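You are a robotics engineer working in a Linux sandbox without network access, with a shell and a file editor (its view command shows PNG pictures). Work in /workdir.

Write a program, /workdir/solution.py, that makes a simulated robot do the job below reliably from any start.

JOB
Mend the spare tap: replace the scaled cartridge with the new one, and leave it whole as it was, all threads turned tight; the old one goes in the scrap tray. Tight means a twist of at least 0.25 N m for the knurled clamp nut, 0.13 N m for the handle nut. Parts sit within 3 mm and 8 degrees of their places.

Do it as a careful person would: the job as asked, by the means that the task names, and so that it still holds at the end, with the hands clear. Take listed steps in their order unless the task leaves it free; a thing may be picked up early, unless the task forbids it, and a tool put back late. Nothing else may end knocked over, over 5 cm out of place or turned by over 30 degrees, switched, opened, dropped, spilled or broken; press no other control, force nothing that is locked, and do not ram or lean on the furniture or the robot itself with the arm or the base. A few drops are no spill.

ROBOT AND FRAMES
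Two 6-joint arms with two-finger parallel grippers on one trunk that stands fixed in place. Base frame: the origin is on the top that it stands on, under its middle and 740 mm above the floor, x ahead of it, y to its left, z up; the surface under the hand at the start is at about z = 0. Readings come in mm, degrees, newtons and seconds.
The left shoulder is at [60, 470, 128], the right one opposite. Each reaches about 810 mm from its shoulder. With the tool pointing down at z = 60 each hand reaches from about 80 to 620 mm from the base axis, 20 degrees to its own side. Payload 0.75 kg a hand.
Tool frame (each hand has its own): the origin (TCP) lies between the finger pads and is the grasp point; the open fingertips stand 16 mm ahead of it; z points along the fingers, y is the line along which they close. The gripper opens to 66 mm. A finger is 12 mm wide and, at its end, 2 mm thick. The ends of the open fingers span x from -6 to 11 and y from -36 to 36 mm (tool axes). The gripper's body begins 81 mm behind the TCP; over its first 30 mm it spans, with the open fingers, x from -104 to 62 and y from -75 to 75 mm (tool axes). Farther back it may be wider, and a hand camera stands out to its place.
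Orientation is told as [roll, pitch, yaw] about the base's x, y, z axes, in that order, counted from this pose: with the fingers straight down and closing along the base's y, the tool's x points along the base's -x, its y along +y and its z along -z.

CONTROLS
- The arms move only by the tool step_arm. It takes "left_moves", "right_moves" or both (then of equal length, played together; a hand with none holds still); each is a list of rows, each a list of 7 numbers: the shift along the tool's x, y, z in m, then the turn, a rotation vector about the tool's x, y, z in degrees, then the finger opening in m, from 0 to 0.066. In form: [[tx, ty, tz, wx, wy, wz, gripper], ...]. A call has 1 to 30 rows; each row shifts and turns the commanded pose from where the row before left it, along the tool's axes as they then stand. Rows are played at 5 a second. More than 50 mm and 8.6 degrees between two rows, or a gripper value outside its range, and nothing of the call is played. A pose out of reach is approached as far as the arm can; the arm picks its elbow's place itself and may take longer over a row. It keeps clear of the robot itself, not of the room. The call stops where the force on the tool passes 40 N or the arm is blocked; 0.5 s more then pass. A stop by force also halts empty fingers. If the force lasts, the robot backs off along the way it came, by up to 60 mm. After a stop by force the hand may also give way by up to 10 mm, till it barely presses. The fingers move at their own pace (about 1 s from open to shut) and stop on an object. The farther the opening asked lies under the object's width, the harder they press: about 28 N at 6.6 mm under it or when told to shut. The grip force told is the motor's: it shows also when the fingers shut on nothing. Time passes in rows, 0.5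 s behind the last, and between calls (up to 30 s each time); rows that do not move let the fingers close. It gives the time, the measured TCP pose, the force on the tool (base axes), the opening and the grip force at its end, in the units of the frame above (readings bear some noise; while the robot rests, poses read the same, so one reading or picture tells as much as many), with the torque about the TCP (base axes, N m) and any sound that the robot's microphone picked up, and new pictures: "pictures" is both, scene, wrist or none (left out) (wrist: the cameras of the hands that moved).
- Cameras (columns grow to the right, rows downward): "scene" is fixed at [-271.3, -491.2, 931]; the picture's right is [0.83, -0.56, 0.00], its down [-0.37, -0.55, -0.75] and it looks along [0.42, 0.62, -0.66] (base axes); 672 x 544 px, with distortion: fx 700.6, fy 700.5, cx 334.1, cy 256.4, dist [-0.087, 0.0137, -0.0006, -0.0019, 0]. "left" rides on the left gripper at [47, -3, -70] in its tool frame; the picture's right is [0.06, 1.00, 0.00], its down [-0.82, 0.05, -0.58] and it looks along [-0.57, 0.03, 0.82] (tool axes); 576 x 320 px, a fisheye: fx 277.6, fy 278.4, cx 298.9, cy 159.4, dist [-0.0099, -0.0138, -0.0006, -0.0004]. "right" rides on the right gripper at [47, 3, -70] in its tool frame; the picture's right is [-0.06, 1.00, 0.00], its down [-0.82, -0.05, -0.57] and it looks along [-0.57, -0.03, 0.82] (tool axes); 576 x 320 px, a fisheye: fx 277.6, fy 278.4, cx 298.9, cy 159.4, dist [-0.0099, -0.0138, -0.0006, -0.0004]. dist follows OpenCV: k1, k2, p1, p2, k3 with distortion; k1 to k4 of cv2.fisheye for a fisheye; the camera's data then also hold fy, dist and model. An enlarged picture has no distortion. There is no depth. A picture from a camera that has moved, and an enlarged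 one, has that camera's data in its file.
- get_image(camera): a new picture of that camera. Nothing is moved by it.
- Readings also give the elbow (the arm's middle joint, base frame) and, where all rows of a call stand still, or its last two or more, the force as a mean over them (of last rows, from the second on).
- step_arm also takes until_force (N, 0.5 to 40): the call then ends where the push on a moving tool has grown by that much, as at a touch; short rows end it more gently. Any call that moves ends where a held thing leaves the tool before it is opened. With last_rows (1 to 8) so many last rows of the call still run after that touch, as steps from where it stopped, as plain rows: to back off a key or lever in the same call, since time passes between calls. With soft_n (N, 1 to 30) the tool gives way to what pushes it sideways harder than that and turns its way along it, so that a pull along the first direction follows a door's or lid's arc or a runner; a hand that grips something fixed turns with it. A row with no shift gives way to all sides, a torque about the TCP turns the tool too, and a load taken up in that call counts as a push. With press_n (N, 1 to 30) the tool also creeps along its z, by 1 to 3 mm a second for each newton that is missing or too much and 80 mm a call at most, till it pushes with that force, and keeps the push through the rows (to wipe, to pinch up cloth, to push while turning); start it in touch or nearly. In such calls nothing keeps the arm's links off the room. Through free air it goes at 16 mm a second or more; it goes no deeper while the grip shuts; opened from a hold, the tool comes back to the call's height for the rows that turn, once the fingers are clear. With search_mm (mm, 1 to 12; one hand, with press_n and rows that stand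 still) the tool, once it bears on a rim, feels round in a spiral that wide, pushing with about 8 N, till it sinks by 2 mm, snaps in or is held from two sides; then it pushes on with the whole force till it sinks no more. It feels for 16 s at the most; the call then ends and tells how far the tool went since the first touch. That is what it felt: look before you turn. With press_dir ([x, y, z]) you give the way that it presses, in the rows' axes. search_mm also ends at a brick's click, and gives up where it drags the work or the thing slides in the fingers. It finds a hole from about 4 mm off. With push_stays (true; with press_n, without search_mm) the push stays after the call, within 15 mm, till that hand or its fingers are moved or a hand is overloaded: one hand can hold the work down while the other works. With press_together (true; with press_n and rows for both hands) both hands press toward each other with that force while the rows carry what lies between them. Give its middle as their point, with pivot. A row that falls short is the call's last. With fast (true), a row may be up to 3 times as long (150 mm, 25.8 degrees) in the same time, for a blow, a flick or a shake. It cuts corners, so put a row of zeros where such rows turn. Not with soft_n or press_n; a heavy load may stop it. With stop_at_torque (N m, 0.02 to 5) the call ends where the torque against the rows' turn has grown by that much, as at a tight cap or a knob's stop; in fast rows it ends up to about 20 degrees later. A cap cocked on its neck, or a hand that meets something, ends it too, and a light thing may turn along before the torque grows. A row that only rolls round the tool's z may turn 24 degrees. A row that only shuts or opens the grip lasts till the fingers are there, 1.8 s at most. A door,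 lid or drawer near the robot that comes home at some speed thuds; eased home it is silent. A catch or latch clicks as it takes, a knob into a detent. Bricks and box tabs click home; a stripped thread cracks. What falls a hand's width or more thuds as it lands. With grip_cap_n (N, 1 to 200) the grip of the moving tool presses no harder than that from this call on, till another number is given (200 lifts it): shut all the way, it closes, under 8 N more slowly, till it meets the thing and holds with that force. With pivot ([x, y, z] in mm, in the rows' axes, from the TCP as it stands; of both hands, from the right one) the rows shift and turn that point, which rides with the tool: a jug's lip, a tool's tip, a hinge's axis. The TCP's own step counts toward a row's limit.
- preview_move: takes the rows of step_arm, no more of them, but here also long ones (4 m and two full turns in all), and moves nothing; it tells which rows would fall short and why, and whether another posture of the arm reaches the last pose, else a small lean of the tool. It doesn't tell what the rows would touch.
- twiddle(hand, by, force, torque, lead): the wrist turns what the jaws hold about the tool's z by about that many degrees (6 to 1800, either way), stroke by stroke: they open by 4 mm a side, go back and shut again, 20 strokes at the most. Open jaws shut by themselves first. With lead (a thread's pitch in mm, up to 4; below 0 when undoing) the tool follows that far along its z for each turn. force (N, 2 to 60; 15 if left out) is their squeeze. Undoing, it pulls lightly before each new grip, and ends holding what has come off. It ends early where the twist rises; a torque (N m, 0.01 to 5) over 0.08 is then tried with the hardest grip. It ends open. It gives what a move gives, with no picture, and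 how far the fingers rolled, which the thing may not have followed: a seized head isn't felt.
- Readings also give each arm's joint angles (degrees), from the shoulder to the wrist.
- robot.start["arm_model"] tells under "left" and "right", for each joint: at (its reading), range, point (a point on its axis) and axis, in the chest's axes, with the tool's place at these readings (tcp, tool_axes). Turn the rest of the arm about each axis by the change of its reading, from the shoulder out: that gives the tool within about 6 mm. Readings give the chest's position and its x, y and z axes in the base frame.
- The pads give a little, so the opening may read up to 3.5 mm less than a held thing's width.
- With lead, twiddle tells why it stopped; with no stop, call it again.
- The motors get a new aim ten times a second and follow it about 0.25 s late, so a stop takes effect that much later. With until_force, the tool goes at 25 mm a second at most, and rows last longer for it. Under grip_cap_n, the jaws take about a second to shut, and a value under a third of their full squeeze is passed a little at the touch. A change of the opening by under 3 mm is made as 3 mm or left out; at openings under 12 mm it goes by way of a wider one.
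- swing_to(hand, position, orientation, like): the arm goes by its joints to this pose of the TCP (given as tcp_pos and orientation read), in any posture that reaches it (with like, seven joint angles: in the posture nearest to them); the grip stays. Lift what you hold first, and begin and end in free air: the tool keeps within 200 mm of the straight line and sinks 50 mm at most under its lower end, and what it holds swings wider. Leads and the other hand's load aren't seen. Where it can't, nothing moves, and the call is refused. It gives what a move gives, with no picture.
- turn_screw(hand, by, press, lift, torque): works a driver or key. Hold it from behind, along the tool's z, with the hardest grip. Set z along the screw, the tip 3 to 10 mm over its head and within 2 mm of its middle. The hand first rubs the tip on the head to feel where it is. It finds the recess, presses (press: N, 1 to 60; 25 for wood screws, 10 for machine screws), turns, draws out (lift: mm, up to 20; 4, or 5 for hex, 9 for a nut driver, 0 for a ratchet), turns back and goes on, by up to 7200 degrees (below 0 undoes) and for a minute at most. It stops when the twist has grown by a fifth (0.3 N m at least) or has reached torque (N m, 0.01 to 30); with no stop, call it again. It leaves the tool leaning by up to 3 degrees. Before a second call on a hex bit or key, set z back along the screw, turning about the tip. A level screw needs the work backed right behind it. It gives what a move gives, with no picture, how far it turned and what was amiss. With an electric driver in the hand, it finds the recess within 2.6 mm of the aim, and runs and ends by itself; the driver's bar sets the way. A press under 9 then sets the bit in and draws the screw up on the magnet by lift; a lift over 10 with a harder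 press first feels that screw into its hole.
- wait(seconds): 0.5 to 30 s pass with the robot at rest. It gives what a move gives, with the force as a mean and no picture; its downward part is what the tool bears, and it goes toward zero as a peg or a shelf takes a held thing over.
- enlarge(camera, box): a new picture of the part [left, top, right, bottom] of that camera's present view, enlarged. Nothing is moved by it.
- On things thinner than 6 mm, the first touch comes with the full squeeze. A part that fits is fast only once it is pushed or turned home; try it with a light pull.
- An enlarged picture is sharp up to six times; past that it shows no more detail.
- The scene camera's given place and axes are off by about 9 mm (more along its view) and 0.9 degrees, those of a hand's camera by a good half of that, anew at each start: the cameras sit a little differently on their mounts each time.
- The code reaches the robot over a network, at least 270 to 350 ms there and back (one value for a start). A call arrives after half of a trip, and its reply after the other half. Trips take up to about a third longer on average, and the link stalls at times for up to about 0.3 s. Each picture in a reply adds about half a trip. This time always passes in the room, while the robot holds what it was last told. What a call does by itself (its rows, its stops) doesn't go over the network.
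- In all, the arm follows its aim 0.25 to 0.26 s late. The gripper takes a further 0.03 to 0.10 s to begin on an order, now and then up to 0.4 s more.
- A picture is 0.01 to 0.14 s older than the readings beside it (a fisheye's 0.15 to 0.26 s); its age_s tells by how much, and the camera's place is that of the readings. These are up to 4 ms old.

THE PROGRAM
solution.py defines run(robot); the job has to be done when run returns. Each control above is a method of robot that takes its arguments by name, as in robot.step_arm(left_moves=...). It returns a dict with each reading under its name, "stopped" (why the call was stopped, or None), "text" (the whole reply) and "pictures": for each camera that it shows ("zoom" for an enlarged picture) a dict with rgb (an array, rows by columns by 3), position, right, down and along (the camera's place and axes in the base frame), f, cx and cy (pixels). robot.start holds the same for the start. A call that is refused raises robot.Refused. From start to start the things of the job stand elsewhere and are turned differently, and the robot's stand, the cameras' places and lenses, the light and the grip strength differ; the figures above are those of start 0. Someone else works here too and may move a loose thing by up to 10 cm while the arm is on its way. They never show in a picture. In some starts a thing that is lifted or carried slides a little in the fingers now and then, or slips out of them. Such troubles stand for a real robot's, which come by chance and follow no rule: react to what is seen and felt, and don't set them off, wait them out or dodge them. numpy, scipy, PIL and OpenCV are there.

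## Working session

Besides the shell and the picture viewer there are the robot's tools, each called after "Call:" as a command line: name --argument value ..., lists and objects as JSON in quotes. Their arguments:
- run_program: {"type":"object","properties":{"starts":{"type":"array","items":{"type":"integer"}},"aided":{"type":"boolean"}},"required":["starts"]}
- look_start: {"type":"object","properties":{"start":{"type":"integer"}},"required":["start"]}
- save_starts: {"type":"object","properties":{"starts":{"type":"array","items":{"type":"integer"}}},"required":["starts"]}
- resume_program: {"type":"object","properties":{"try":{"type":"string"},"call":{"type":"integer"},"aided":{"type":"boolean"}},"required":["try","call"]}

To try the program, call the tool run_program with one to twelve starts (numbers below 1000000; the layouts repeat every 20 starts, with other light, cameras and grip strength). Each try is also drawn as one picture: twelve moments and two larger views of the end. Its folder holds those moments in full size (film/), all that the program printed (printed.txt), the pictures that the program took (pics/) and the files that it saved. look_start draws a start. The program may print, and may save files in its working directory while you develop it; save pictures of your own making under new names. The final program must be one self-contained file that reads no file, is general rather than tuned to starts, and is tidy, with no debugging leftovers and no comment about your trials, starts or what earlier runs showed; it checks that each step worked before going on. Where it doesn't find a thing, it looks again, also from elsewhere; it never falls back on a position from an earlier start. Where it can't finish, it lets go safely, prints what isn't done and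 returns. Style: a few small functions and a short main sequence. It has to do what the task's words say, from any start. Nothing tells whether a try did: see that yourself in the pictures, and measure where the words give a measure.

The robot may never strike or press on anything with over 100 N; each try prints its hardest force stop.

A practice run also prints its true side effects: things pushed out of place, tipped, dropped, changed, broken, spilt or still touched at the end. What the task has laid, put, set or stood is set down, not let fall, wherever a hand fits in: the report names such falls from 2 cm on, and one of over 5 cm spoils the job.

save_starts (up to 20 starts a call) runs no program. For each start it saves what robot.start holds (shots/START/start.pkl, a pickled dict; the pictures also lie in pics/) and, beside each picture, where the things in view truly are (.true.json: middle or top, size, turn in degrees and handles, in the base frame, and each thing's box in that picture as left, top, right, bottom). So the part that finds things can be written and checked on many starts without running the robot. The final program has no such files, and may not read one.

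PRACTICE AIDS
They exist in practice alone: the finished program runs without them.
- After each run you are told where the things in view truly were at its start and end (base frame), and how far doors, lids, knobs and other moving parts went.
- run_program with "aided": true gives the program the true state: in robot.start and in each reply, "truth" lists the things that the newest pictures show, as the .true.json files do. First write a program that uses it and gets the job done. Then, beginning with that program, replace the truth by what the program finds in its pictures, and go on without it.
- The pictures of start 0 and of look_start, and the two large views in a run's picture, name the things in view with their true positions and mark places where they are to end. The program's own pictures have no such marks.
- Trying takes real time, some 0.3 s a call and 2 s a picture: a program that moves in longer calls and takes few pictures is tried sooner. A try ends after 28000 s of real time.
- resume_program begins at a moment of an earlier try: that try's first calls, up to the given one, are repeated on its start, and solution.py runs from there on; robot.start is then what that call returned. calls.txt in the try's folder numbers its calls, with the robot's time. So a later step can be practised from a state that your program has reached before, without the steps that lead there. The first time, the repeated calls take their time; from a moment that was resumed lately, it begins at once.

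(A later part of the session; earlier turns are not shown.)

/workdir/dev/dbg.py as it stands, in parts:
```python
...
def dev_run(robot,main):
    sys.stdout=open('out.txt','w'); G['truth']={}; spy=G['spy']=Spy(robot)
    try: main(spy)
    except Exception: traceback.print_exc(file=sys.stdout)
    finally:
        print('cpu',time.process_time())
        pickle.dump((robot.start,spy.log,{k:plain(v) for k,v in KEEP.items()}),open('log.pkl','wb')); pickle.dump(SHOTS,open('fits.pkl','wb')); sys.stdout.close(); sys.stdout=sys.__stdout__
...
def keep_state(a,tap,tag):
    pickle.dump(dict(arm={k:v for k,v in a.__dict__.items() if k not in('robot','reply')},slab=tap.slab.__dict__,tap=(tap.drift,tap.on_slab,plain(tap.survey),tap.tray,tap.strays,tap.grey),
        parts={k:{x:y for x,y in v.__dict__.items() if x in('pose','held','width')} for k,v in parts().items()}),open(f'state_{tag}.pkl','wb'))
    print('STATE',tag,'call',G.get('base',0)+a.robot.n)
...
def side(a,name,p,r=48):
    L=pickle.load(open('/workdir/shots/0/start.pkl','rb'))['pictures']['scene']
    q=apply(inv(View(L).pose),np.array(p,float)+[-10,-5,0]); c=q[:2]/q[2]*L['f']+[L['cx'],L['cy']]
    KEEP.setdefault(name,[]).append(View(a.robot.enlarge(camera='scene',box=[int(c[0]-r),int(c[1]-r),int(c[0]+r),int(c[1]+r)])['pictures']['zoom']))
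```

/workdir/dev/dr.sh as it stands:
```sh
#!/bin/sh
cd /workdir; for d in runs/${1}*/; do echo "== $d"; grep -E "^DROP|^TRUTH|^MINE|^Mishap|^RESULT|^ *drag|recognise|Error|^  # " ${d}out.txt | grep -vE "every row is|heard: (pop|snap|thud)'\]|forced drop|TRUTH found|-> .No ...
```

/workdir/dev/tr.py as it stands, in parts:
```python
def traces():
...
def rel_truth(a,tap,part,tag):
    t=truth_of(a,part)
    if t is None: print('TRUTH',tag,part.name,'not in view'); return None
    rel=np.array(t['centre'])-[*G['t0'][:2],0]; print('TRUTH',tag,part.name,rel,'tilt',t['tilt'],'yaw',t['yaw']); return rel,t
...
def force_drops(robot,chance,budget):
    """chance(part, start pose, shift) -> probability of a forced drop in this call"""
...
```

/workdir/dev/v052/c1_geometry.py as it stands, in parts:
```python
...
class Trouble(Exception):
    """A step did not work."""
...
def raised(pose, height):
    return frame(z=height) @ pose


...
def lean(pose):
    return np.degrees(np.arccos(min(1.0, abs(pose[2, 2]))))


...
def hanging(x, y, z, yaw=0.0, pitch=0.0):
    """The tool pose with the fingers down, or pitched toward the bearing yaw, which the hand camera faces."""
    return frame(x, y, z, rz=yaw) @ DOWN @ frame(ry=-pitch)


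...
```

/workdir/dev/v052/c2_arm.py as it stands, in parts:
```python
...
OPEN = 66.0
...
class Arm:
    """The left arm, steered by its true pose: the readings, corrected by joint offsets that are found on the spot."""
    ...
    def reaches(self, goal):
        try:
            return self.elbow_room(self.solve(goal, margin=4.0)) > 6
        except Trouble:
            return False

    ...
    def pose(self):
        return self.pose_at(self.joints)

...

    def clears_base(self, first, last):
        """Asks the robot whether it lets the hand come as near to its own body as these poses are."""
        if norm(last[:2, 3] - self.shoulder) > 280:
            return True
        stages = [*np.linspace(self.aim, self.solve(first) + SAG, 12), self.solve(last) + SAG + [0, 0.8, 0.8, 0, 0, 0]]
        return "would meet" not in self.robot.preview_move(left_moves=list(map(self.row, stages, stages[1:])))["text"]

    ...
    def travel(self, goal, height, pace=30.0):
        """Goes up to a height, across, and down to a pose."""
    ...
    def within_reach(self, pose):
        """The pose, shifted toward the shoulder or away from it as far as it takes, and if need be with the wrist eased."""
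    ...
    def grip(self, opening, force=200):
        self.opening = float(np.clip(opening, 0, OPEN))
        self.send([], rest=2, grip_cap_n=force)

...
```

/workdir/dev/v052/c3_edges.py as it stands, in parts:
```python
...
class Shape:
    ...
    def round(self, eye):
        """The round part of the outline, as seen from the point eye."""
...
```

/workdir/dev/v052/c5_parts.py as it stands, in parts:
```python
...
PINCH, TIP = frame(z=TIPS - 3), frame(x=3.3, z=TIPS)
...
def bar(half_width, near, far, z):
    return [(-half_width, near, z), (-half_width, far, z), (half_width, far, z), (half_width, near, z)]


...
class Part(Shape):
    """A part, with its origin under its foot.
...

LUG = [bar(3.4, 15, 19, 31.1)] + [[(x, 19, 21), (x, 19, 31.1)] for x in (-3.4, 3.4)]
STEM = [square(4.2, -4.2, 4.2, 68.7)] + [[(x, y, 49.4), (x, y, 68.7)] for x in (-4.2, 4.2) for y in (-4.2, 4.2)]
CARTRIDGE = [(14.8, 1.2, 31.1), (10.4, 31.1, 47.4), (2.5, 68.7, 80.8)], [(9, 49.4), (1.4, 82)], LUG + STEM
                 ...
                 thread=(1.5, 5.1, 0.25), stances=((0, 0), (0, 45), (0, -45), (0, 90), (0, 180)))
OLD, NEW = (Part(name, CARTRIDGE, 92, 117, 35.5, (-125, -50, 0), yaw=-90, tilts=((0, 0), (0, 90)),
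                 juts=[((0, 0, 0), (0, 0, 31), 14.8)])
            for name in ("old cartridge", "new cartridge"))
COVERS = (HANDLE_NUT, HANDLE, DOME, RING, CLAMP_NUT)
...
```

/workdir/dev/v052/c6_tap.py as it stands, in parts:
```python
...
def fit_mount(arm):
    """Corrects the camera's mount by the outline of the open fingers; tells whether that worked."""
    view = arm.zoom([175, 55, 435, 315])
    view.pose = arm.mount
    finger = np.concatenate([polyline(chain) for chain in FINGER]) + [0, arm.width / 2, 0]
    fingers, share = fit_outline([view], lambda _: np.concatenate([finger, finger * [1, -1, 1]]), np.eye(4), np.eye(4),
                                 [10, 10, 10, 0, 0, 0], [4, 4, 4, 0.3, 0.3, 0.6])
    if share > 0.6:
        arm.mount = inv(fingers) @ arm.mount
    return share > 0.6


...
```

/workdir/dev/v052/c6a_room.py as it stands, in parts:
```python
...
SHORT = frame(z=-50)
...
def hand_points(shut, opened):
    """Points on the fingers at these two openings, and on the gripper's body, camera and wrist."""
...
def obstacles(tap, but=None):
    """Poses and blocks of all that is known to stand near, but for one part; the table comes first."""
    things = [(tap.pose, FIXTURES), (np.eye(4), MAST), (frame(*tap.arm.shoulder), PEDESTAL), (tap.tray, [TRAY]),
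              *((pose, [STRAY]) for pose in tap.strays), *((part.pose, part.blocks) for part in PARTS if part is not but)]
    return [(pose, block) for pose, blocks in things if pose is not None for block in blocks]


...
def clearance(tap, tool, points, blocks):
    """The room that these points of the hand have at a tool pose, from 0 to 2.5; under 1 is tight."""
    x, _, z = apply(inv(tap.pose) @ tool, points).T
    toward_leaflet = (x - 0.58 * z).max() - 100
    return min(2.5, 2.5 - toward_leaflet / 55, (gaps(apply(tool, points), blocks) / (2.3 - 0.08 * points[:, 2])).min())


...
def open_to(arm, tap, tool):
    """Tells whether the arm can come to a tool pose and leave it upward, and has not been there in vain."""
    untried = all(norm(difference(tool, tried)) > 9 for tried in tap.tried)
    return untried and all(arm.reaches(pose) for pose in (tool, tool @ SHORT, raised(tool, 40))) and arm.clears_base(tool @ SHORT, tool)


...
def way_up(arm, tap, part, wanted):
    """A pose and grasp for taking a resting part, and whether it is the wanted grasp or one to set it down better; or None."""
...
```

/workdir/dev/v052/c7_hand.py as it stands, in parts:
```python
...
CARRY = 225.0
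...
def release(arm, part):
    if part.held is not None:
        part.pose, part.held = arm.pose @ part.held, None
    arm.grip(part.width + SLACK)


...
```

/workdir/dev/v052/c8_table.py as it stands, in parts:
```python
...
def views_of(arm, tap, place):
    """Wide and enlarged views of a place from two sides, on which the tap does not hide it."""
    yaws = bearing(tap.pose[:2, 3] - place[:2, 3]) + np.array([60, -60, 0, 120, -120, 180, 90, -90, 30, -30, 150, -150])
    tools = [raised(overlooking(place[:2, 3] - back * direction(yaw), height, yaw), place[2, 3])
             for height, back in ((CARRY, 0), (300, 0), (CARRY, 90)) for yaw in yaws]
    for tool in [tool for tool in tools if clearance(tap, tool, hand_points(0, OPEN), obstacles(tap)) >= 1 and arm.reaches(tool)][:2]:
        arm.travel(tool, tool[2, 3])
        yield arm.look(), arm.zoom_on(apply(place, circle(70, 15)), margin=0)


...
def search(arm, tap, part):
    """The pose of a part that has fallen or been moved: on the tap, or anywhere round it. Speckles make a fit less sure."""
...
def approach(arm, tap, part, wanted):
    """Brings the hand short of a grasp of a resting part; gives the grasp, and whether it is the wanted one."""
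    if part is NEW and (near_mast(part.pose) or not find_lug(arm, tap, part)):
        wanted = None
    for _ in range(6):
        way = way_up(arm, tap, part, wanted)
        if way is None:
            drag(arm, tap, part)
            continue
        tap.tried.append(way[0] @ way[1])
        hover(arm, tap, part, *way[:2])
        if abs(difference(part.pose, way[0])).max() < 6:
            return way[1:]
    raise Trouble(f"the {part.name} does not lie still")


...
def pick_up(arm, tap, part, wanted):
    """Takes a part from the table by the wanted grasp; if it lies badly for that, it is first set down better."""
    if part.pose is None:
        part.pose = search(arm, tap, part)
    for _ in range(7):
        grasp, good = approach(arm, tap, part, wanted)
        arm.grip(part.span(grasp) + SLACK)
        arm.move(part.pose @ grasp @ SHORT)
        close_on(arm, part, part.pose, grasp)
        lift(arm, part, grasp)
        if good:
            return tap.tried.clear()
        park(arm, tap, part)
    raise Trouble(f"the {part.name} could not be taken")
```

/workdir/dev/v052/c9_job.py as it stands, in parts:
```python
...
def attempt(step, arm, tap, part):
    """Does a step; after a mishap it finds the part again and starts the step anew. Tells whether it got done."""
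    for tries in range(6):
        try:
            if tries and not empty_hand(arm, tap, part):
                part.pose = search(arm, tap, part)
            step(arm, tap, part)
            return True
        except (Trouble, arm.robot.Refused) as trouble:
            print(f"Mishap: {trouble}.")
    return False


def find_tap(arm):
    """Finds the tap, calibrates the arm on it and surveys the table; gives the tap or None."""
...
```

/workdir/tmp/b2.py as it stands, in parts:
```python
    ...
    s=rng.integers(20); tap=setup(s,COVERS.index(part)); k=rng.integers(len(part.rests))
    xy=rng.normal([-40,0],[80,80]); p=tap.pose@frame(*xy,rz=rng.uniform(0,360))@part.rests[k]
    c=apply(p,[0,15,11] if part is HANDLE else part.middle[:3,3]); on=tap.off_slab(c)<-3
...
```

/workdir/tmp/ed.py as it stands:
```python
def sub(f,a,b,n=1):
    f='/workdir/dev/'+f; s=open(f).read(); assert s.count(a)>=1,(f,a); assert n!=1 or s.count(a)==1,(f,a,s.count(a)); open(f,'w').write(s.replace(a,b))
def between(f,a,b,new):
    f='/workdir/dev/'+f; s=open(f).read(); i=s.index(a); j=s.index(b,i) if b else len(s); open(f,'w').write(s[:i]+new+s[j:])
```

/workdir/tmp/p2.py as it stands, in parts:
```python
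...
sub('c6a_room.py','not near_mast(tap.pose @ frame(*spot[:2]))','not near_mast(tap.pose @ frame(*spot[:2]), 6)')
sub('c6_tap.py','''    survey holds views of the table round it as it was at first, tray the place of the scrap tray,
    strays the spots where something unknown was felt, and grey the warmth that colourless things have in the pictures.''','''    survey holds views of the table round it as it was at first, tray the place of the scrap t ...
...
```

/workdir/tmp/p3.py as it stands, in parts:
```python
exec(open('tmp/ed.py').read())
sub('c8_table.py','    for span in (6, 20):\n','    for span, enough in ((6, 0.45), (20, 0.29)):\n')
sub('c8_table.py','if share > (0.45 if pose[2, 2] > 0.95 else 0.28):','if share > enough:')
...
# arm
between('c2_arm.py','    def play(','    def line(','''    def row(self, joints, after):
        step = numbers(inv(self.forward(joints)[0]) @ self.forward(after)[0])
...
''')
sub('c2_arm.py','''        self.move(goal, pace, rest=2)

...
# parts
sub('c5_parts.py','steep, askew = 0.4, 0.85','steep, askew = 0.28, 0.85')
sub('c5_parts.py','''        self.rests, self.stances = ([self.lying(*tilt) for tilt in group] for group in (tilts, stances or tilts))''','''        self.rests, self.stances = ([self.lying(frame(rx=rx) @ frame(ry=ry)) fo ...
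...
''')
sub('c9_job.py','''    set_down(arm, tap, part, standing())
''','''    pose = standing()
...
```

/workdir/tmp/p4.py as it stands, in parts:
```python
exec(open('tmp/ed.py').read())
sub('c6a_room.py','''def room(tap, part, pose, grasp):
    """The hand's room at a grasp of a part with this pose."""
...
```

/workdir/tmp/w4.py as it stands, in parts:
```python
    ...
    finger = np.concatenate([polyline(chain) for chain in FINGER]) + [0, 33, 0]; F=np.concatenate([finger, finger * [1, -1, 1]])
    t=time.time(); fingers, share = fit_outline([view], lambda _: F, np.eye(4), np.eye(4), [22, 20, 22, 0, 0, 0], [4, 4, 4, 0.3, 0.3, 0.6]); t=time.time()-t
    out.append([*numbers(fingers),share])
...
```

```bash
cd /workdir; cat > tmp/p5.py <<'E'
exec(open('tmp/ed.py').read())
sub('c6_tap.py','[10, 10, 10, 0, 0, 0]','[22, 20, 22, 0, 0, 0]')
E
python tmp/p5.py; grep -v "every row" runs/053_start139/out.txt | sed -n '/^DROP new/,/RESULT new/p' | grep -vE "^   truth|^STATE|TRUTH found|  sight| sink " | sed -E 's/  +/ /g; s/ t [0-9]+$//; s/new cartridge/NEW/g' | cut -c1-150 | head -90
```

```text
DROP NEW tool at [-155.03 -50.27 227.82] n 405
 # 406 step_arm ['heard: thud']
TRUTH fell NEW [-235. -29. 14.] tilt 90 yaw -93.0
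 pick_up RAISES Trouble('forced drop') n 409
Mishap: forced drop.
TROUBLE n 409 p [-154.93 -49.77 228.11] tilt [ 0.11 14.76] yaw 81.1 F [ 0.1 -2.9 -0.1] M [ 0.02 -0.03 -0.01] w 65.9 dz 0.00
empty_hand NEW -> False n 413
 fit 15 NEW off [-0.09 0.12 -0.07 0.09 0.17 -2.1 ] share 0.08
 recognise NEW [110.33 101.09 0. 0. 0. 0. ] (., .) (., .) -> ([ 87.06 111.48 -0.21 0.53 0.49 -2.1 ], 0.08) n 419
 fit 16 NEW off [ 0.03 0.12 0.02 6.72 -0.3 0.03] share 0.57
 recognise NEW [ 37.44 126.11 0. 0. 0. 0. ] (., .) (., .) -> ([ 72.51 118.5 15.91 -122.47 -4.24 122.45], 0.57) n 427
search NEW -> [ 72.51 118.5 15.91 -122.47 -4.24 122.45] n 427
MINE found NEW [-234.47 -35.2 16.6 ] tilt 90 yaw 178
 way_up -> None n 428
 fit 17 NEW off [ -0.3 0.05 0.81 -9.47 -26.42 0.79] share 0.14
 recognise NEW [63.27 86.6 0. 0. 0. 0. ] (., .) (., .) -> ([ 75.78 135.76 13. 88.15 34.34 -63.52], 0.14) n 455
 fit 18 NEW off [-0.06 0.02 0.14 -4.94 1.96 -0.02] share 0.50
 recognise NEW [ 51.93 124.9 0. 0. 0. 0. ] (., .) (., .) -> ([ 84.54 112.98 13.93 -117.86 23.1 122.68], 0.50) n 463
 search NEW -> [ 84.54 112.98 13.93 -117.86 23.1 122.68] n 463
MINE found NEW [-221.24 -30.6 16.05] tilt 89 yaw 164
 drag NEW -> None n 464
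 way_up -> None n 464
 fit 19 NEW off [ 0.1 0.51 -1.24 40.72 0.97 0.46] share 0.20
 recognise NEW [67.23 83.92 0. 0. 0. 0. ] (., .) (., .) -> ([ 97.18 114.74 15.97 -104.69 -40.62 103.79], 0.20) n 496
 fit 20 NEW off [-0.01 0.23 -0.76 25.18 -0.34 -0.01] share 0.61
 recognise NEW [ 58.92 125.3 0. 0. 0. 0. ] (., .) (., .) -> ([ 96.69 117.76 14.81 -113.06 -24.38 112.94], 0.61) n 504
 search NEW -> [ 96.69 117.76 14.81 -113.06 -24.38 112.94] n 504
MINE found NEW [-210.25 -36.93 14.87] tilt 90 yaw 180
 drag NEW -> None n 505
 way_up -> None n 505
 fit 21 NEW off [ 0.23 -0.23 -0.19 -0.08 0.34 0.04] share 0.05
 recognise NEW [87.48 84.65 0. 0. 0. 0. ] (., .) (., .) -> ([ 72.83 129.79 14.88 75.21 65.73 -75.27], 0.05) n 534
 fit 22 NEW off [-0.12 0.72 -1.46 48.89 4.03 0.13] share 0.51
 recognise NEW [ 82.47 146.62 0. 0. 0. 0. ] (., .) (., .) -> ([104.86 144.23 17.38 -97.58 -49.45 100.98], 0.51) n 542
 search NEW -> [104.86 144.23 17.38 -97.58 -49.45 100.98] n 542
MINE found NEW [-202.02 -13.71 16.57] tilt 90 yaw -175
 drag NEW -> None n 543
 way_up -> None n 543
 fit 23 NEW off [ -0.2 -0.26 0.95 7.07 -22.03 -0.1 ] share 0.08
 recognise NEW [75.75 96.15 0. 0. 0. 0. ] (., .) (., .) -> ([ 60.58 153.67 14.58 67.41 62.44 -37.65], 0.08) n 574
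 fit 24 NEW off [-0.1 0.64 -1.05 43.4 6.59 0.69] share 0.47
 recognise NEW [ 89.1 153.3 0. 0. 0. 0. ] (., .) (., .) -> ([ 111.77 152.33 18.08 -101.58 -49.81 106.04], 0.47) n 582
 search NEW -> [ 111.77 152.33 18.08 -101.58 -49.81 106.04] n 582
MINE found NEW [-194.74 -8.26 16.88] tilt 91 yaw -170
 drag NEW -> None n 583
 way_up -> None n 583
 fit 25 NEW off [ 0.03 0.22 -0.73 32.09 5.78 0.14] share 0.24
 recognise NEW [ 93.93 106.02 0. 0. 0. 0. ] (., .) (., .) -> ([ 117.34 142.74 16.46 -109.74 -43.22 114.45], 0.24) n 606
 fit 26 NEW off [-0.17 0.04 0.52 -7.18 -0.96 -0.15] share 0.46
 recognise NEW [ 85.62 148.68 0. 0. 0. 0. ] (., .) (., .) -> ([ 116.24 145.91 17.92 120.59 2.04 -117.93], 0.46) n 614
 fit 27 NEW off [ 0.07 -0. -0.05 0.71 -0.96 0.18] share 0.18
 recognise NEW [ 28.17 171.43 0. 0. 0. 0. ] (., .) (., .) -> ([ 21.86 178.06 15.09 45.15 81.71 -43.14], 0.18) n 620
 fit 28 NEW off [ 0.04 -0.05 0.28 2.45 0.26 -0.14] share 0.18
 recognise NEW [110.78 147.16 0. 0. 0. 0. ] (., .) (., .) -> ([ 84.58 140.83 16.53 -5.25 90.3 8.96], 0.18) n 629
 fit 29 NEW off [-0.06 -0.04 -0.21 0.77 -0.08 -0.06] share 0.13
 recognise NEW [-44.95 70.85 0. 0. 0. 0. ] (., .) (., .) -> ([ 10.37 32.02 14.04 -112.7 24.31 113.47], 0.13) n 638
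 # 639 step_arm ["left hand out of reach, approached as far as the arm can: row 4 (row 4: the arm would meet the robot's body; short by 11.0 mm and 3.
 search RAISES Trouble('the arm was stopped (it would meet the robot)') n 639
 drag RAISES Trouble('the arm was stopped (it would meet the robot)') n 639
 pick_up RAISES Trouble('the arm was stopped (it would meet the robot)') n 639
Mishap: the arm was stopped (it would meet the robot).
TROUBLE n 639 p [-373.05 -57.98 270.35] tilt [-0.14 -0.23] yaw -54.9 F [ 3.5 6.9 -5.4] M [-0.09 0.02 0. ] w 65.9 dz 0.00
empty_hand NEW -> False n 643
 fit 30 NEW off [ 0.06 0.75 -0.79 44.89 7.77 0.16] share 0.27
 recognise NEW [ 93.93 106.02 0. 0. 0. 0. ] (., .) (., .) -> ([117.49 143.02 16.49 -99.55 -52.59 106.75], 0.27) n 649
 fit 31 NEW off [-0.16 0.53 -1.3 39.24 6.4 -0.99] share 0.47
 recognise NEW [ 85.7 148.2 0. 0. 0. 0. ] (., .) (., .) -> ([ 116.63 146.59 14.52 -102.91 -46.55 110.63], 0.47) n 657
search NEW -> [ 116.63 146.59 14.52 -102.91 -46.55 110.63] n 657
MINE found NEW [-189.75 -14.56 14.72] tilt 89 yaw -171
 find_lug NEW -> False n 658
 way_up -> None n 658
 fit 32 NEW off [ 0.12 0.26 -0.01 0.08 -0.04 0.3 ] share 0.08
 recognise NEW [98.86 99.68 0. 0. 0. 0. ] (., .) (., .) -> ([ 128.73 137.6 14.97 118.98 17.05 -118.23], 0.08) n 691
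 fit 33 NEW off [-0.13 0.26 -0.71 30.35 -1.61 0.21] share 0.50
 recognise NEW [ 95.89 143.66 0. 0. 0. 0. ] (., .) (., .) -> ([ 128.19 136.79 17.27 -109.81 -26.44 107.86], 0.50) n 699
 search NEW -> [ 128.19 136.79 17.27 -109.81 -26.44 107.86] n 699
MINE found NEW [-178.94 -15.66 17.04] tilt 90 yaw 177
 drag NEW -> None n 700
 way_up -> ([ 128.19 136.79 17.27 -109.81 -26.44 107.86], [ -8.52 -4.92 47.22 -154.77 -41.47 -56.33], False) n 700
 fit 34 NEW off [-2.5 -0.18 -1.38 -4.87 1.04 -0.13] share 0.68
 close_on -> None n 711
 lift NEW [ -8.52 -4.92 47.22 -154.77 -41.47 -56.33] -> None n 712
 fit 35 NEW off [-1.02 0.43 1.31 1.36 -0.57 -1.81] share 0.67
 inspect NEW -> True n 717
 set_down -> None n 736
 fit 36 NEW off [ 2.18 -0.19 1.85 0.77 -0.25 -3.67] share 0.67
 lug_side -> 180 n 741
 find_lug NEW -> True n 741
 way_up -> ([141.88 96.84 0.23 -0.59 0.32 85.98], [ 0. 0. 51.5 127.28 127.28 0. ], True) n 741
 fit 37 NEW off [-0.68 0.13 -0.18 0.58 -0.38 0.74] share 0.75
```

```bash
cd /workdir; timeout 200 python tmp/b2.py NEW 24 1 2>&1 | tail -30 | cut -c1-150
```

```text
Traceback (most recent call last):
  File "/workdir/tmp/b2.py", line 25, in <module>
    s=rng.integers(20); tap=setup(s,COVERS.index(part)); k=rng.integers(len(part.rests))
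                                    ~~~~~~~~~~~~^^^^^^
ValueError: tuple.index(x): x not in tuple
```

```bash
cd /workdir; for s in 132 134 137 138 141 135; do echo "== $s $(stat -c %y runs/053_start$s/out.txt | cut -c12-19)"; grep -v "every row" runs/053_start$s/out.txt | grep -v "^   truth" | tail -3 | cut -c1-170; done; ls -la runs/053_start141 | grep -vE "fit0|state_" ; cat runs/053_start141/printed.txt | tail -5; cat runs/053_start135/printed.txt | tail -3;  tail -3 runs/053_start141/calls.txt; for s in 133 139 140; do stat -c %y runs/053_start$s/out.txt; done; dmesg 2>/dev/null | tail -5
```

```text
== 132 18:47:36
TRUTH found new cartridge [-113. -180.   14.] tilt 90 yaw 109.0
 way_up -> None n 610 t 1352
  sink -> -3.70 n 627 t 1416
== 134 18:47:35
  sink -> -4.24 n 595 t 1281
     fit 25 new cartridge off [-0.05 -0.05  1.17  9.15 24.04  0.97] share 0.21
   recognise new cartridge [129.64  96.44   0.     0.     0.     0.  ] (., .) (., .) -> ([ 92.36  72.98  13.59 -36.75  89.59  74.82], 0.21) n 605 t 1309
== 137 18:47:46
empty_hand new cartridge -> False n 658 t 1519
   fit 34 new cartridge off [-0.    0.31 -0.07 -1.45 -0.78  0.09] share 0.16
 recognise new cartridge [143.01  93.94   0.     0.     0.     0.  ] (., .) (., .) -> ([127.88  56.6   14.74 -18.32  88.54  15.78], 0.16) n 664 t 1534
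== 138 18:47:16
 recognise old cartridge [259.03  60.82   0.     0.     0.     0.  ] (., .) (., .) -> ([220.15  67.94  48.29  13.81  89.81  12.21], 0.48) n 454 t 1106
   fit 22 old cartridge off [  0.88  -0.26   0.2   -0.03  -0.29 -24.21] share 0.39
 recognise old cartridge [354.01  78.68   0.     0.     0.     0.  ] (., .) (., .) -> ([336.61  95.5    0.4   -0.54  -0.03 -24.28], 0.39) n 462 t 1125
== 141 18:42:25
  sight -> [262.32 138.11  -1.38   0.05  -0.05  -2.47] n 472 t 1120
   fit 11 old cartridge off [  0.    -1.87  -9.4   -0.22   0.31 -23.11] share 0.33
 seen_on_tap old cartridge -> None n 473 t 1120
== 135 21:28:46
 recognise clamp nut [ 82.8  163.56   0.     0.     0.     0.  ] (., .) (., .) -> ([ 70.57 165.97   0.73   0.29  -0.75  -0.11], 0.39) n 2525 t 7965
 recognise clamp nut [ 23.3  160.22   0.     0.     0.     0.  ] (., .) (., .) -> ([ 37.88 156.71  24.36 -83.1   59.92  82.29], 0.31) n 2531 t 7983
 recognise clamp nut [302.57 -30.21   0.     0.     0.     0.  ] (., .) (., .) -> ([ 285.15   -7.13   23.83 -114.81   23.61  114.22], 0.25) n 2537 t 8014
total 63492
drwxr-xr-x   4 agent agent    4096 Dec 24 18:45 .
drwxr-xr-x 170 agent agent    4096 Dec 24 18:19 ..
-rw-r--r--   1 agent agent   10075 Jan  1  1970 calls.txt
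drwxr-xr-x   2 agent agent    4096 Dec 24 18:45 film
-rw-r--r--   1 agent agent 1325410 Jan  1  1970 film.png
-rw-r--r--   1 agent agent   13063 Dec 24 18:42 out.txt
drwxr-xr-x   2 agent agent   12288 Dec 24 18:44 pics
-rw-r--r--   1 agent agent       0 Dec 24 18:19 printed.txt
-rw-r--r--   1 agent agent   93852 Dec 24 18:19 solution.py
480 1145.5 s step_arm
481 1145.9 s get_image
482 1146.3 s enlarge
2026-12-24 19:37:17.641903838 +0000
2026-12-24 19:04:36.045991931 +0000
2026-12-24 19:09:14.801979413 +0000
```

```bash
cd /workdir; sed -i 's/tap=setup(s,COVERS.index(part)); k=rng.integers(len(part.rests))/tap=setup(s,COVERS.index(part) if part in COVERS else 5); k=rng.integers(len(part.rests)) if part in COVERS else 1; OLD.pose=tap.tray if part is NEW else OLD.pose/; s/xy=rng.normal(\[-40,0\],\[80,80\])/xy=rng.normal([-40,0] if part in COVERS else [-80,-90],[80,70])/' tmp/b2.py
cat > tmp/p6.py <<'E'
exec(open('tmp/ed.py').read())
sub('c5_parts.py','''LUG = [bar(3.4''','''class Cartridge(Part):
    """A cartridge. It is taken by its neck, or round its body if it lies on its side."""

    def span(self, grasp):
        return self.girth if (grasp @ PINCH)[2, 3] > 31 else 2 * self.radius

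    def ways(self, pose):
        ways = super().ways(pose)
        return ways + [(pose, raised(grasp, -26)) for _, grasp in ways if lean(pose) > 45]


LUG = [bar(3.4''')
sub('c5_parts.py','''OLD, NEW = (Part(name, CARTRIDGE, 92, 117, 35.5, (-125, -50, 0), yaw=-90, tilts=((0, 0), (0, 90)),
                 juts=[((0, 0, 0), (0, 0, 31), 14.8)])''','''OLD, NEW = (Cartridge(name, CARTRIDGE, 92, 117, 35.5, (-125, -50, 0), yaw=-90, tilts=((0, 0), (0, 90)),
                      juts=[((0, 0, 0), (0, 0, 31), 14.8)])''')
sub('c2_arm.py','''        if norm(last[:2, 3] - self.shoulder) > 280:
            return True
        stages''','''        if norm(last[:2, 3] - self.shoulder) > 280 and norm(last[:2, 3]) > mast:
            return True
        stages''')
sub('c2_arm.py','def clears_base(self, first, last):','def clears_base(self, first, last, mast=0):')
E
python - <<'E'
s=open('/workdir/tmp/p6.py').read(); i=s.index("sub('c2_arm.py'"); open('/workdir/tmp/p6.py','w').write(s[:i])
E
timeout 150 python tmp/b2.py NEW 16 1 > tmp/o1.txt 2>&1; python tmp/p6.py; timeout 150 python tmp/b2.py NEW 16 1 > tmp/o2.txt 2>&1; cut -c1-130 tmp/o1.txt; cut -c1-130 tmp/o2.txt
```

```text
9 rest 1 slab (-14,-67,y-18) L40/50>0(-125,-50) take 0s
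5 rest 1 slab (-51,-69,y-89) L20/20>90(-130,-80) L50/40>0(-125,-50) take 2s
8 rest 1      (-36,-142,y-76) L20!/20>90(-130,-80) L50/40>0(-125,-50) take 1s
6 rest 1      (-143,-108,y-90) DRAG-90/0 DRAG-59/0 DRAG-75/0 DRAG-90/25 DRAG-105/25 DRAG-90/45 LOOP 6s
5 rest 1      (-231,-102,y100) L20/20>90(-130,-80) L50/40>0(-125,-50) take 1s
14 rest 1 slab (-63,58,y-136) L50/40>0(-125,-50) take 2s
3 rest 1      (-110,53,y-30) DRAG119/0 L20/20>90(0,-150) L50/40>0(-125,-50) take 4s
8 rest 1      (-121,-205,y22) L20/20>90(-130,-80) L50/40>0(-125,-50) take 1s
0 rest 1      (-71,-176,y-147) L20/20>90(-130,-80) L50/40>0(-125,-50) take 1s
16 rest 1      (-156,-97,y-176) DRAG165/0 DRAG-30/0 DRAG150/0 DRAG-30/0 DRAG150/0 DRAG-30/0 LOOP 1s
5 rest 1      (-77,-125,y-65) L20!/20>90(-130,-80) L50/40>0(-125,-50) take 2s
1 rest 1      (-54,-147,y-71) L20/20>90(0,-150) L50/40>0(-125,-50) take 4s
13 rest 1      (-82,-177,y99) L20/20>90(0,-150) L50/40>0(-125,-50) take 3s
8 rest 1      (-64,-123,y-130) L20/20>90(-130,-80) L50/40>0(-125,-50) take 1s
0 rest 1      (-104,-147,y-148) DRAG-135/0 DRAG90/0 DRAG135/0 DRAG150/0 DRAG-30/0 DRAG150/0 LOOP 1s
9 rest 1 slab (-60,-27,y-29) DRAG-135/0 DRAG-135/0 L20/20>90(-130,-80) L40/50>0(-125,-50) take 1s
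[((1, False, 'LOOP'), 3), ((1, False, 'take'), 9), ((1, True, 'take'), 4)]
9 rest 1 slab (-14,-67,y-18) L40/50>0(-125,-50) take 1s
5 rest 1 slab (-51,-69,y-89) L50/40>0(-125,-50) take 1s
8 rest 1      (-36,-142,y-76) L0/0>90(-130,-80) L40/50>0(-130,-80) take 2s
6 rest 1      (-143,-108,y-90) DRAG-90/0 DRAG-59/0 L0/0>90(-60,-150) L40/50>0(-270,20) take 8s
5 rest 1      (-231,-102,y100) L20/20>90(-130,-80) L40/50>0(-130,-80) take 2s
14 rest 1 slab (-63,58,y-136) L55/35>0(-125,-50) take 1s
3 rest 1      (-110,53,y-30) L0!/0>90(0,-150) L40/50>0(-270,20) take 7s
8 rest 1      (-121,-205,y22) L20/20>90(-130,-80) L50/40>0(-125,-50) take 3s
0 rest 1      (-71,-176,y-147) L20/20>90(-130,-80) L50/40>0(-125,-50) take 3s
16 rest 1      (-156,-97,y-176) L0!/0>90(-130,-80) L50/40>0(-125,-50) take 4s
5 rest 1      (-77,-125,y-65) L20/20>90(-130,-80) L50/40>0(-125,-50) take 2s
1 rest 1      (-54,-147,y-71) L0/0>90(-60,-150) L40/50>0(-270,20) take 5s
13 rest 1      (-82,-177,y99) L0/0>90(0,-150) L40/50>0(-270,20) take 9s
8 rest 1      (-64,-123,y-130) L20/20>90(-130,-80) L50/40>0(-125,-50) take 2s
0 rest 1      (-104,-147,y-148) L0/0>90(-130,-80) L50/40>0(-125,-50) take 3s
9 rest 1 slab (-60,-27,y-29) L0/0>90(-130,-80) L40/50>0(-125,-50) take 4s
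[((1, False, 'take'), 12), ((1, True, 'take'), 4)]
```

```bash
cd /workdir; cat > tmp/p7.py <<'E'
exec(open('tmp/ed.py').read())
sub('c2_arm.py','''        if norm(last[:2, 3] - self.shoulder) > 280:
            return True
        stages''','''        stages''')
sub('c6a_room.py','''    return untried and all(arm.reaches(pose) for pose in (tool, tool @ SHORT, raised(tool, 40))) and arm.clears_base(tool @ SHORT, tool)
''','''    aloof = norm(tool[:2, 3] - arm.shoulder) > 280 and (lean(tool) < 30 or norm(tool[:2, 3]) > 300)
    return (untried and all(arm.reaches(pose) for pose in (tool, tool @ SHORT, raised(tool, 40)))
            and (aloof or arm.clears_base(tool @ SHORT, tool)))
''')
sub('c8_table.py','''    for tool in [tool for tool in tools if clearance(tap, tool, hand_points(0, OPEN), obstacles(tap)) >= 1 and arm.reaches(tool)][:2]:
''','''    roomy = (tool for tool in tools if clearance(tap, tool, hand_points(0, OPEN), obstacles(tap)) >= 1 and arm.reaches(tool))
    for tool in itertools.islice((tool for tool in roomy if arm.clears_base(tool, tool)), 2):
''')
sub('c8_table.py','''    for _ in range(6):
        way = way_up(arm, tap, part, wanted)''','''    while len(tap.tried) < 16:
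        way = way_up(arm, tap, part, wanted)''')
sub('c8_table.py','''    raise Trouble(f"the {part.name} does not lie still")''','''    raise Trouble(f"no way to take the {part.name} has worked")''')
sub('c9_job.py','''    for tries in range(6):
        try:''','''    tap.tried.clear()
    for tries in range(6):
        try:''')
E
python tmp/p7.py; sed -i 's/^a.clears_base=.*/a.clears_base=lambda f,l: norm(apply(l,[(0,0,-35),(-62,0,-108)])-[*a.shoulder,30],axis=1).min()>180/' tmp/b1.py; python tmp/b1.py | cut -c1-150 | awk 'NR==1||NR==2||NR==12||NR==19'
cat > dev/e20.py <<'E'
class Late(BaseException): pass
def main(robot):
    traces(); force_drops(robot,lambda *a:0,{})
    globals()['recognise']=G['rg']; globals()['changed']=G['ch']
    look=Arm.zoom; T0=time.time()
    def zoom(a,box):
        if time.time()-T0>1150: raise Late()
        return look(a,box)
    Arm.zoom=zoom
    a=Arm(robot); tap=find_tap(a); part=NEW
    rng=np.random.default_rng(int(abs(robot.start['left_tcp_pos'][0]*10+robot.start['left_tcp_pos'][2]*1000)))
    try:
        for k in range(5):
            if not attempt(lambda a,tap,part: pick_up(a,tap,part,part.grasp),a,tap,part):
                print('RESULT',k,False); break
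            print('RESULT',k,True,'n',robot.n)
            if k==4: break
            x,y=rng.uniform(0.5,1)*np.array([-110,-110])+rng.normal(0,20,2)
            a.travel(a.within_reach(tap.pose@hanging(x,y,CARRY,-90,rng.choice([-15,15]))),CARRY); print('DROP at',round(x),round(y),'n',robot.n)
            release(a,part); a.grip(OPEN); robot.wait(seconds=4); rel_truth(a,tap,part,'fell'); keep_state(a,tap,'drop%d'%k)
            try: part.pose=search(a,tap,part)
            except Trouble as e: print('Mishap',e)
    except Late: print('LATE')
    print('DONE')
G['rg'],G['ch']=recognise,changed
def run(robot): dev_run(robot,main)
E
sh dev/mk.sh e20
```

```text
0 (-205,25,y-40)r2.5/j133 (-135,15,y-15)r2.5/j148 ['L25>(-125,-50,y0)s6', 'L25>(-125,-50,y45)s6', 'L25>(-125,-50,y60)s6'] 5.2s
1 (-205,25,y-40)r2.5/j133 (-135,15,y-15)r2.5/j150 ['L14>(-125,-50,y0)s5', 'L14>(-125,-50,y60)s5', 'L14>(-125,-50,y75)s4'] 4.4s
11 (-205,25,y-40)r2.5/j123 (-135,15,y-15)r2.5/j142 ['L35>(-125,-50,y0)s6', 'L35>(-125,-50,y90)s6'] 12.9s
18 (-205,25,y-40)r2.5/j133 (-135,15,y-15)r2.5/j150 ['L15>(-125,-50,y0)s5', 'L15>(-125,-50,y105)s5', 'L15>(-125,-50,y90)s5'] 3.0s
```

Call:
run_program --starts '[136,142,143,147,151,154]' --aided true

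```text
start 136: the program ran to its end; ended at 955 s after 465 calls; force stops 0; side effects: none; picture: runs/054_start136/film.png
truly, at the start (base frame, mm): new cartridge middle [135.0, 90.0, 41.0], turned 161.0 degrees; tap handle middle [270.0, 237.0, 154.0], turned -180.0 degrees; dome cover middle [270.0, 202.0, 117.0], turned 180.0 degrees; handle nut middle [270.0, 203.0, 174.0], turned -180.0 degrees; scrap top [259.0, 28.0, 4.0], turned 177.0 degrees; water filter base middle [270.0, -518.0, 34.0], turned -90.0 degrees; housing seal middle [405.0, -427.0, 19.0], turned -90.0 degrees; housing seal middle [405.0, -517.0, 19.0], turned -90.0 degrees; sediment cartridge middle [305.0, -282.0, 50.0], turned -90.0 degrees; spare tap body middle [270.0, 243.0, 58.0], turned 180.0 degrees; seal rest middle [405.0, -517.0, 8.0], turned -90.0 degrees; carbon cartridge middle [205.0, -282.0, 50.0], turned -90.0 degrees; mineral cartridge middle [405.0, -282.0, 50.0], turned -90.0 degrees; leaflet middle [503.0, 180.0, 133.0], turned -93.0 degrees; housing seal middle [405.0, -607.0, 19.0], turned -90.0 degrees; leaflet middle [576.0, -517.0, 133.0], turned -90.0 degrees
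truly, at the end (base frame, mm): new cartridge middle [71.0, 200.0, 14.0], turned -55.0 degrees; tap handle middle [270.0, 237.0, 154.0], turned -180.0 degrees; dome cover middle [270.0, 203.0, 117.0], turned 180.0 degrees; handle nut middle [270.0, 203.0, 174.0], turned -180.0 degrees; scrap top [259.0, 28.0, 4.0], turned 177.0 degrees; spare tap body middle [270.0, 243.0, 58.0], turned 180.0 degrees; water filter base middle [270.0, -518.0, 34.0], turned -90.0 degrees; housing seal middle [405.0, -427.0, 19.0], turned -90.0 degrees; housing seal middle [405.0, -517.0, 19.0], turned -90.0 degrees; scrap tray middle [259.0, 28.0, 11.0], turned 177.0 degrees; sediment cartridge middle [305.0, -282.0, 50.0], turned -90.0 degrees; seal rest middle [405.0, -517.0, 8.0], turned -90.0 degrees; carbon cartridge middle [205.0, -282.0, 50.0], turned -90.0 degrees; mineral cartridge middle [405.0, -282.0, 50.0], turned -90.0 degrees; housing seal middle [405.0, -607.0, 19.0], turned -90.0 degrees; leaflet middle [576.0, -517.0, 133.0], turned -90.0 degrees

start 142: the program ran to its end; ended at 979 s after 492 calls; force stops 0; side effects: none; picture: runs/054_start142/film.png
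truly, at the start (base frame, mm): new cartridge middle [136.0, 37.0, 41.0], turned -163.0 degrees; tap handle middle [320.0, 237.0, 154.0], turned -180.0 degrees; dome cover middle [320.0, 202.0, 117.0], turned 180.0 degrees; handle nut middle [320.0, 203.0, 174.0], turned -180.0 degrees; scrap top [327.0, -46.0, 4.0], turned -112.0 degrees; water filter base middle [320.0, -518.0, 34.0], turned -90.0 degrees; spare tap body middle [320.0, 243.0, 58.0], turned 180.0 degrees; leaflet middle [607.0, 255.0, 133.0], turned -89.0 degrees; carbon cartridge middle [255.0, -282.0, 50.0], turned -90.0 degrees; sediment cartridge middle [355.0, -282.0, 50.0], turned -90.0 degrees; housing seal middle [455.0, -427.0, 19.0], turned -90.0 degrees; housing seal middle [455.0, -517.0, 19.0], turned -90.0 degrees; seal rest middle [455.0, -517.0, 8.0], turned -90.0 degrees; mineral cartridge middle [455.0, -282.0, 50.0], turned -90.0 degrees; housing seal middle [455.0, -607.0, 19.0], turned -90.0 degrees; leaflet middle [626.0, -517.0, 133.0], turned -90.0 degrees
truly, at the end (base frame, mm): new cartridge middle [171.0, 184.0, 17.0], turned 90.0 degrees; tap handle middle [320.0, 237.0, 154.0], turned -180.0 degrees; dome cover middle [320.0, 203.0, 117.0], turned 180.0 degrees; handle nut middle [320.0, 203.0, 174.0], turned -180.0 degrees; scrap top [327.0, -46.0, 4.0], turned -112.0 degrees; spare tap body middle [320.0, 243.0, 58.0], turned 180.0 degrees; scrap tray middle [327.0, -46.0, 11.0], turned -112.0 degrees; water filter base middle [320.0, -518.0, 34.0], turned -90.0 degrees; small plastic tub middle [146.0, -126.0, 32.0], turned -88.0 degrees; carbon cartridge middle [255.0, -282.0, 50.0], turned -90.0 degrees; sediment cartridge middle [355.0, -282.0, 50.0],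 turned -90.0 degrees; housing seal middle [455.0, -427.0, 19.0], turned -90.0 degrees; housing seal middle [455.0, -517.0, 19.0], turned -90.0 degrees; seal rest middle [455.0, -517.0, 8.0], turned -90.0 degrees; mineral cartridge middle [455.0, -282.0, 50.0], turned -90.0 degrees; housing seal middle [455.0, -607.0, 19.0], turned -90.0 degrees

start 143: the program ran to its end; ended at 1017 s after 496 calls; force stops 0; side effects: none; picture: runs/054_start143/film.png
truly, at the start (base frame, mm): new cartridge middle [224.0, -13.0, 41.0], turned -42.0 degrees; tap handle middle [270.0, 187.0, 154.0], turned -180.0 degrees; dome cover middle [270.0, 152.0, 117.0], turned 180.0 degrees; handle nut middle [270.0, 153.0, 174.0], turned -180.0 degrees; scrap top [361.0, -62.0, 4.0], turned -88.0 degrees; spare tap body middle [270.0, 193.0, 58.0], turned 180.0 degrees; sediment cartridge middle [305.0, -332.0, 50.0], turned -90.0 degrees; water filter base middle [270.0, -568.0, 34.0], turned -90.0 degrees; carbon cartridge middle [205.0, -332.0, 50.0], turned -90.0 degrees; housing seal middle [405.0, -477.0, 19.0], turned -90.0 degrees; mineral cartridge middle [405.0, -332.0, 50.0], turned -90.0 degrees; leaflet middle [549.0, 255.0, 133.0], turned -86.0 degrees; housing seal middle [405.0, -567.0, 19.0], turned -90.0 degrees; seal rest middle [405.0, -567.0, 8.0], turned -90.0 degrees; housing seal middle [405.0, -658.0, 19.0], turned -90.0 degrees; leaflet middle [576.0, -567.0, 133.0], turned -90.0 degrees
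truly, at the end (base frame, mm): new cartridge middle [149.0, 80.0, 14.0], turned -83.0 degrees; tap handle middle [270.0, 187.0, 154.0], turned -180.0 degrees; dome cover middle [270.0, 152.0, 117.0], turned -180.0 degrees; handle nut middle [270.0, 153.0, 174.0], turned -180.0 degrees; scrap top [361.0, -62.0, 4.0], turned -88.0 degrees; spare tap body middle [270.0, 193.0, 58.0], turned -180.0 degrees; sediment cartridge middle [305.0, -332.0, 50.0], turned -90.0 degrees; water filter base middle [270.0, -568.0, 34.0], turned -90.0 degrees; carbon cartridge middle [205.0, -332.0, 50.0], turned -90.0 degrees; housing seal middle [405.0, -477.0, 19.0], turned -90.0 degrees; mineral cartridge middle [405.0, -332.0, 50.0], turned -90.0 degrees; housing seal middle [405.0, -567.0, 19.0], turned -90.0 degrees; scrap tray middle [361.0, -62.0, 11.0], turned -88.0 degrees; small plastic tub middle [105.0, -187.0, 32.0], turned -85.0 degrees; seal rest middle [405.0, -567.0, 8.0], turned -90.0 degrees; housing seal middle [405.0, -658.0, 19.0], turned -90.0 degrees

start 147: the program ran to its end; ended at 995 s after 600 calls; force stops 0; side effects: none; picture: runs/054_start147/film.png
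truly, at the start (base frame, mm): new cartridge middle [264.0, -24.0, 41.0], turned 81.0 degrees; tap handle middle [320.0, 187.0, 154.0], turned -180.0 degrees; dome cover middle [320.0, 152.0, 117.0], turned 180.0 degrees; handle nut middle [320.0, 153.0, 174.0], turned -180.0 degrees; scrap top [428.0, -22.0, 4.0], turned -104.0 degrees; spare tap body middle [320.0, 193.0, 58.0], turned 180.0 degrees; scrap tray middle [428.0, -22.0, 11.0], turned -104.0 degrees; small plastic tub middle [155.0, -187.0, 32.0], turned -85.0 degrees; inlet elbow middle [275.0, -244.0, 18.0], turned -90.0 degrees; flow knob middle [375.0, -253.0, 13.0], turned -90.0 degrees; leaflet middle [595.0, 281.0, 133.0], turned -86.0 degrees; carbon cartridge middle [255.0, -332.0, 50.0], turned -90.0 degrees; sediment cartridge middle [355.0, -332.0, 50.0], turned -90.0 degrees; mineral cartridge middle [455.0, -332.0, 50.0], turned -90.0 degrees
truly, at the end (base frame, mm): new cartridge middle [194.0, -180.0, 14.0], turned -14.0 degrees; tap handle middle [320.0, 187.0, 154.0], turned -180.0 degrees; dome cover middle [320.0, 153.0, 117.0], turned 180.0 degrees; handle nut middle [320.0, 153.0, 174.0], turned -180.0 degrees; scrap top [428.0, -22.0, 4.0], turned -104.0 degrees; spare tap body middle [320.0, 193.0, 58.0], turned 180.0 degrees; scrap tray middle [428.0, -22.0, 11.0], turned -104.0 degrees; small plastic tub middle [120.0, -188.0, 32.0], turned -81.0 degrees; carbon cartridge middle [255.0, -332.0, 50.0], turned -90.0 degrees; sediment cartridge middle [355.0, -332.0, 50.0], turned -90.0 degrees; inlet elbow middle [275.0, -244.0, 18.0], turned -90.0 degrees; water filter base middle [320.0, -568.0, 34.0], turned -90.0 degrees; flow knob middle [375.0, -253.0, 13.0],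 turned -90.0 degrees; housing seal middle [455.0, -477.0, 19.0], turned -90.0 degrees; housing seal middle [455.0, -567.0, 19.0], turned -90.0 degrees; seal rest middle [455.0, -567.0, 8.0], turned -90.0 degrees

start 151: the program ran to its end; ended at 1044 s after 558 calls; force stops 0; side effects: none; picture: runs/054_start151/film.png
truly, at the start (base frame, mm): new cartridge middle [317.0, -165.0, 41.0], turned -58.0 degrees; tap handle middle [320.0, 187.0, 154.0], turned -180.0 degrees; dome cover middle [320.0, 152.0, 117.0], turned 180.0 degrees; handle nut middle [320.0, 153.0, 174.0], turned -180.0 degrees; scrap top [377.0, -1.0, 4.0], turned -89.0 degrees; spare tap body middle [320.0, 193.0, 58.0], turned 180.0 degrees; carbon cartridge middle [255.0, -332.0, 50.0], turned -90.0 degrees; sediment cartridge middle [355.0, -332.0, 50.0], turned -90.0 degrees; water filter base middle [320.0, -568.0, 34.0], turned -90.0 degrees; housing seal middle [455.0, -477.0, 19.0], turned -90.0 degrees; mineral cartridge middle [455.0, -332.0, 50.0], turned -90.0 degrees; housing seal middle [455.0, -567.0, 19.0], turned -90.0 degrees; seal rest middle [455.0, -567.0, 8.0], turned -90.0 degrees; inlet elbow middle [275.0, -244.0, 18.0], turned -90.0 degrees; flow knob middle [375.0, -253.0, 13.0], turned -90.0 degrees; housing seal middle [455.0, -658.0, 19.0], turned -90.0 degrees
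truly, at the end (base frame, mm): new cartridge middle [163.0, -58.0, 14.0], turned 47.0 degrees; tap handle middle [320.0, 187.0, 154.0], turned -180.0 degrees; dome cover middle [320.0, 153.0, 117.0], turned 180.0 degrees; handle nut middle [320.0, 153.0, 174.0], turned -180.0 degrees; scrap top [378.0, -1.0, 4.0], turned -89.0 degrees; spare tap body middle [320.0, 193.0, 58.0], turned 180.0 degrees; scrap tray middle [378.0, -1.0, 11.0], turned -89.0 degrees; carbon cartridge middle [255.0, -332.0, 50.0], turned -90.0 degrees; sediment cartridge middle [355.0, -332.0, 50.0], turned -90.0 degrees; water filter base middle [320.0, -568.0, 34.0], turned -90.0 degrees; small plastic tub middle [155.0, -187.0, 32.0], turned -85.0 degrees; housing seal middle [455.0, -477.0, 19.0], turned -90.0 degrees; mineral cartridge middle [455.0, -332.0, 50.0], turned -90.0 degrees; housing seal middle [455.0, -567.0, 19.0], turned -90.0 degrees; inlet elbow middle [275.0, -244.0, 18.0], turned -90.0 degrees; seal rest middle [455.0, -567.0, 8.0], turned -90.0 degrees

start 154: the program ran to its end; ended at 1075 s after 565 calls; force stops 1, the hardest at 52 N; side effects: none; picture: runs/054_start154/film.png
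truly, at the start (base frame, mm): new cartridge middle [148.0, 34.0, 41.0], turned 169.0 degrees; tap handle middle [270.0, 237.0, 154.0], turned -180.0 degrees; dome cover middle [270.0, 202.0, 117.0], turned 180.0 degrees; handle nut middle [270.0, 203.0, 174.0], turned -180.0 degrees; scrap top [285.0, 8.0, 4.0], turned -88.0 degrees; water filter base middle [270.0, -518.0, 34.0], turned -90.0 degrees; housing seal middle [405.0, -427.0, 19.0], turned -90.0 degrees; housing seal middle [405.0, -517.0, 19.0], turned -90.0 degrees; sediment cartridge middle [305.0, -282.0, 50.0], turned -90.0 degrees; seal rest middle [405.0, -517.0, 8.0], turned -90.0 degrees; carbon cartridge middle [205.0, -282.0, 50.0], turned -90.0 degrees; spare tap body middle [270.0, 243.0, 58.0], turned 180.0 degrees; mineral cartridge middle [405.0, -282.0, 50.0], turned -90.0 degrees; housing seal middle [405.0, -607.0, 19.0], turned -90.0 degrees; leaflet middle [505.0, 258.0, 133.0], turned -80.0 degrees; leaflet middle [576.0, -517.0, 133.0], turned -90.0 degrees
truly, at the end (base frame, mm): new cartridge middle [170.0, 226.0, 27.0], turned -133.0 degrees; tap handle middle [270.0, 237.0, 154.0], turned -180.0 degrees; dome cover middle [270.0, 202.0, 117.0], turned -178.0 degrees; scrap top [285.0, 8.0, 4.0], turned -88.0 degrees; spare tap body middle [270.0, 243.0, 58.0], turned -180.0 degrees; scrap tray middle [285.0, 8.0, 11.0], turned -88.0 degrees; water filter base middle [270.0, -518.0, 34.0], turned -90.0 degrees; small plastic tub middle [105.0, -137.0, 32.0], turned -85.0 degrees; housing seal middle [405.0, -427.0, 19.0], turned -90.0 degrees; housing seal middle [405.0, -517.0, 19.0], turned -90.0 degrees; sediment cartridge middle [305.0, -282.0, 50.0], turned -90.0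 degrees; seal rest middle [405.0, -517.0, 8.0], turned -90.0 degrees; carbon cartridge middle [205.0, -282.0, 50.0], turned -90.0 degrees; mineral cartridge middle [405.0, -282.0, 50.0], turned -90.0 degrees; housing seal middle [405.0, -607.0, 19.0], turned -90.0 degrees; leaflet middle [576.0, -517.0, 133.0], turned -90.0 degrees
```

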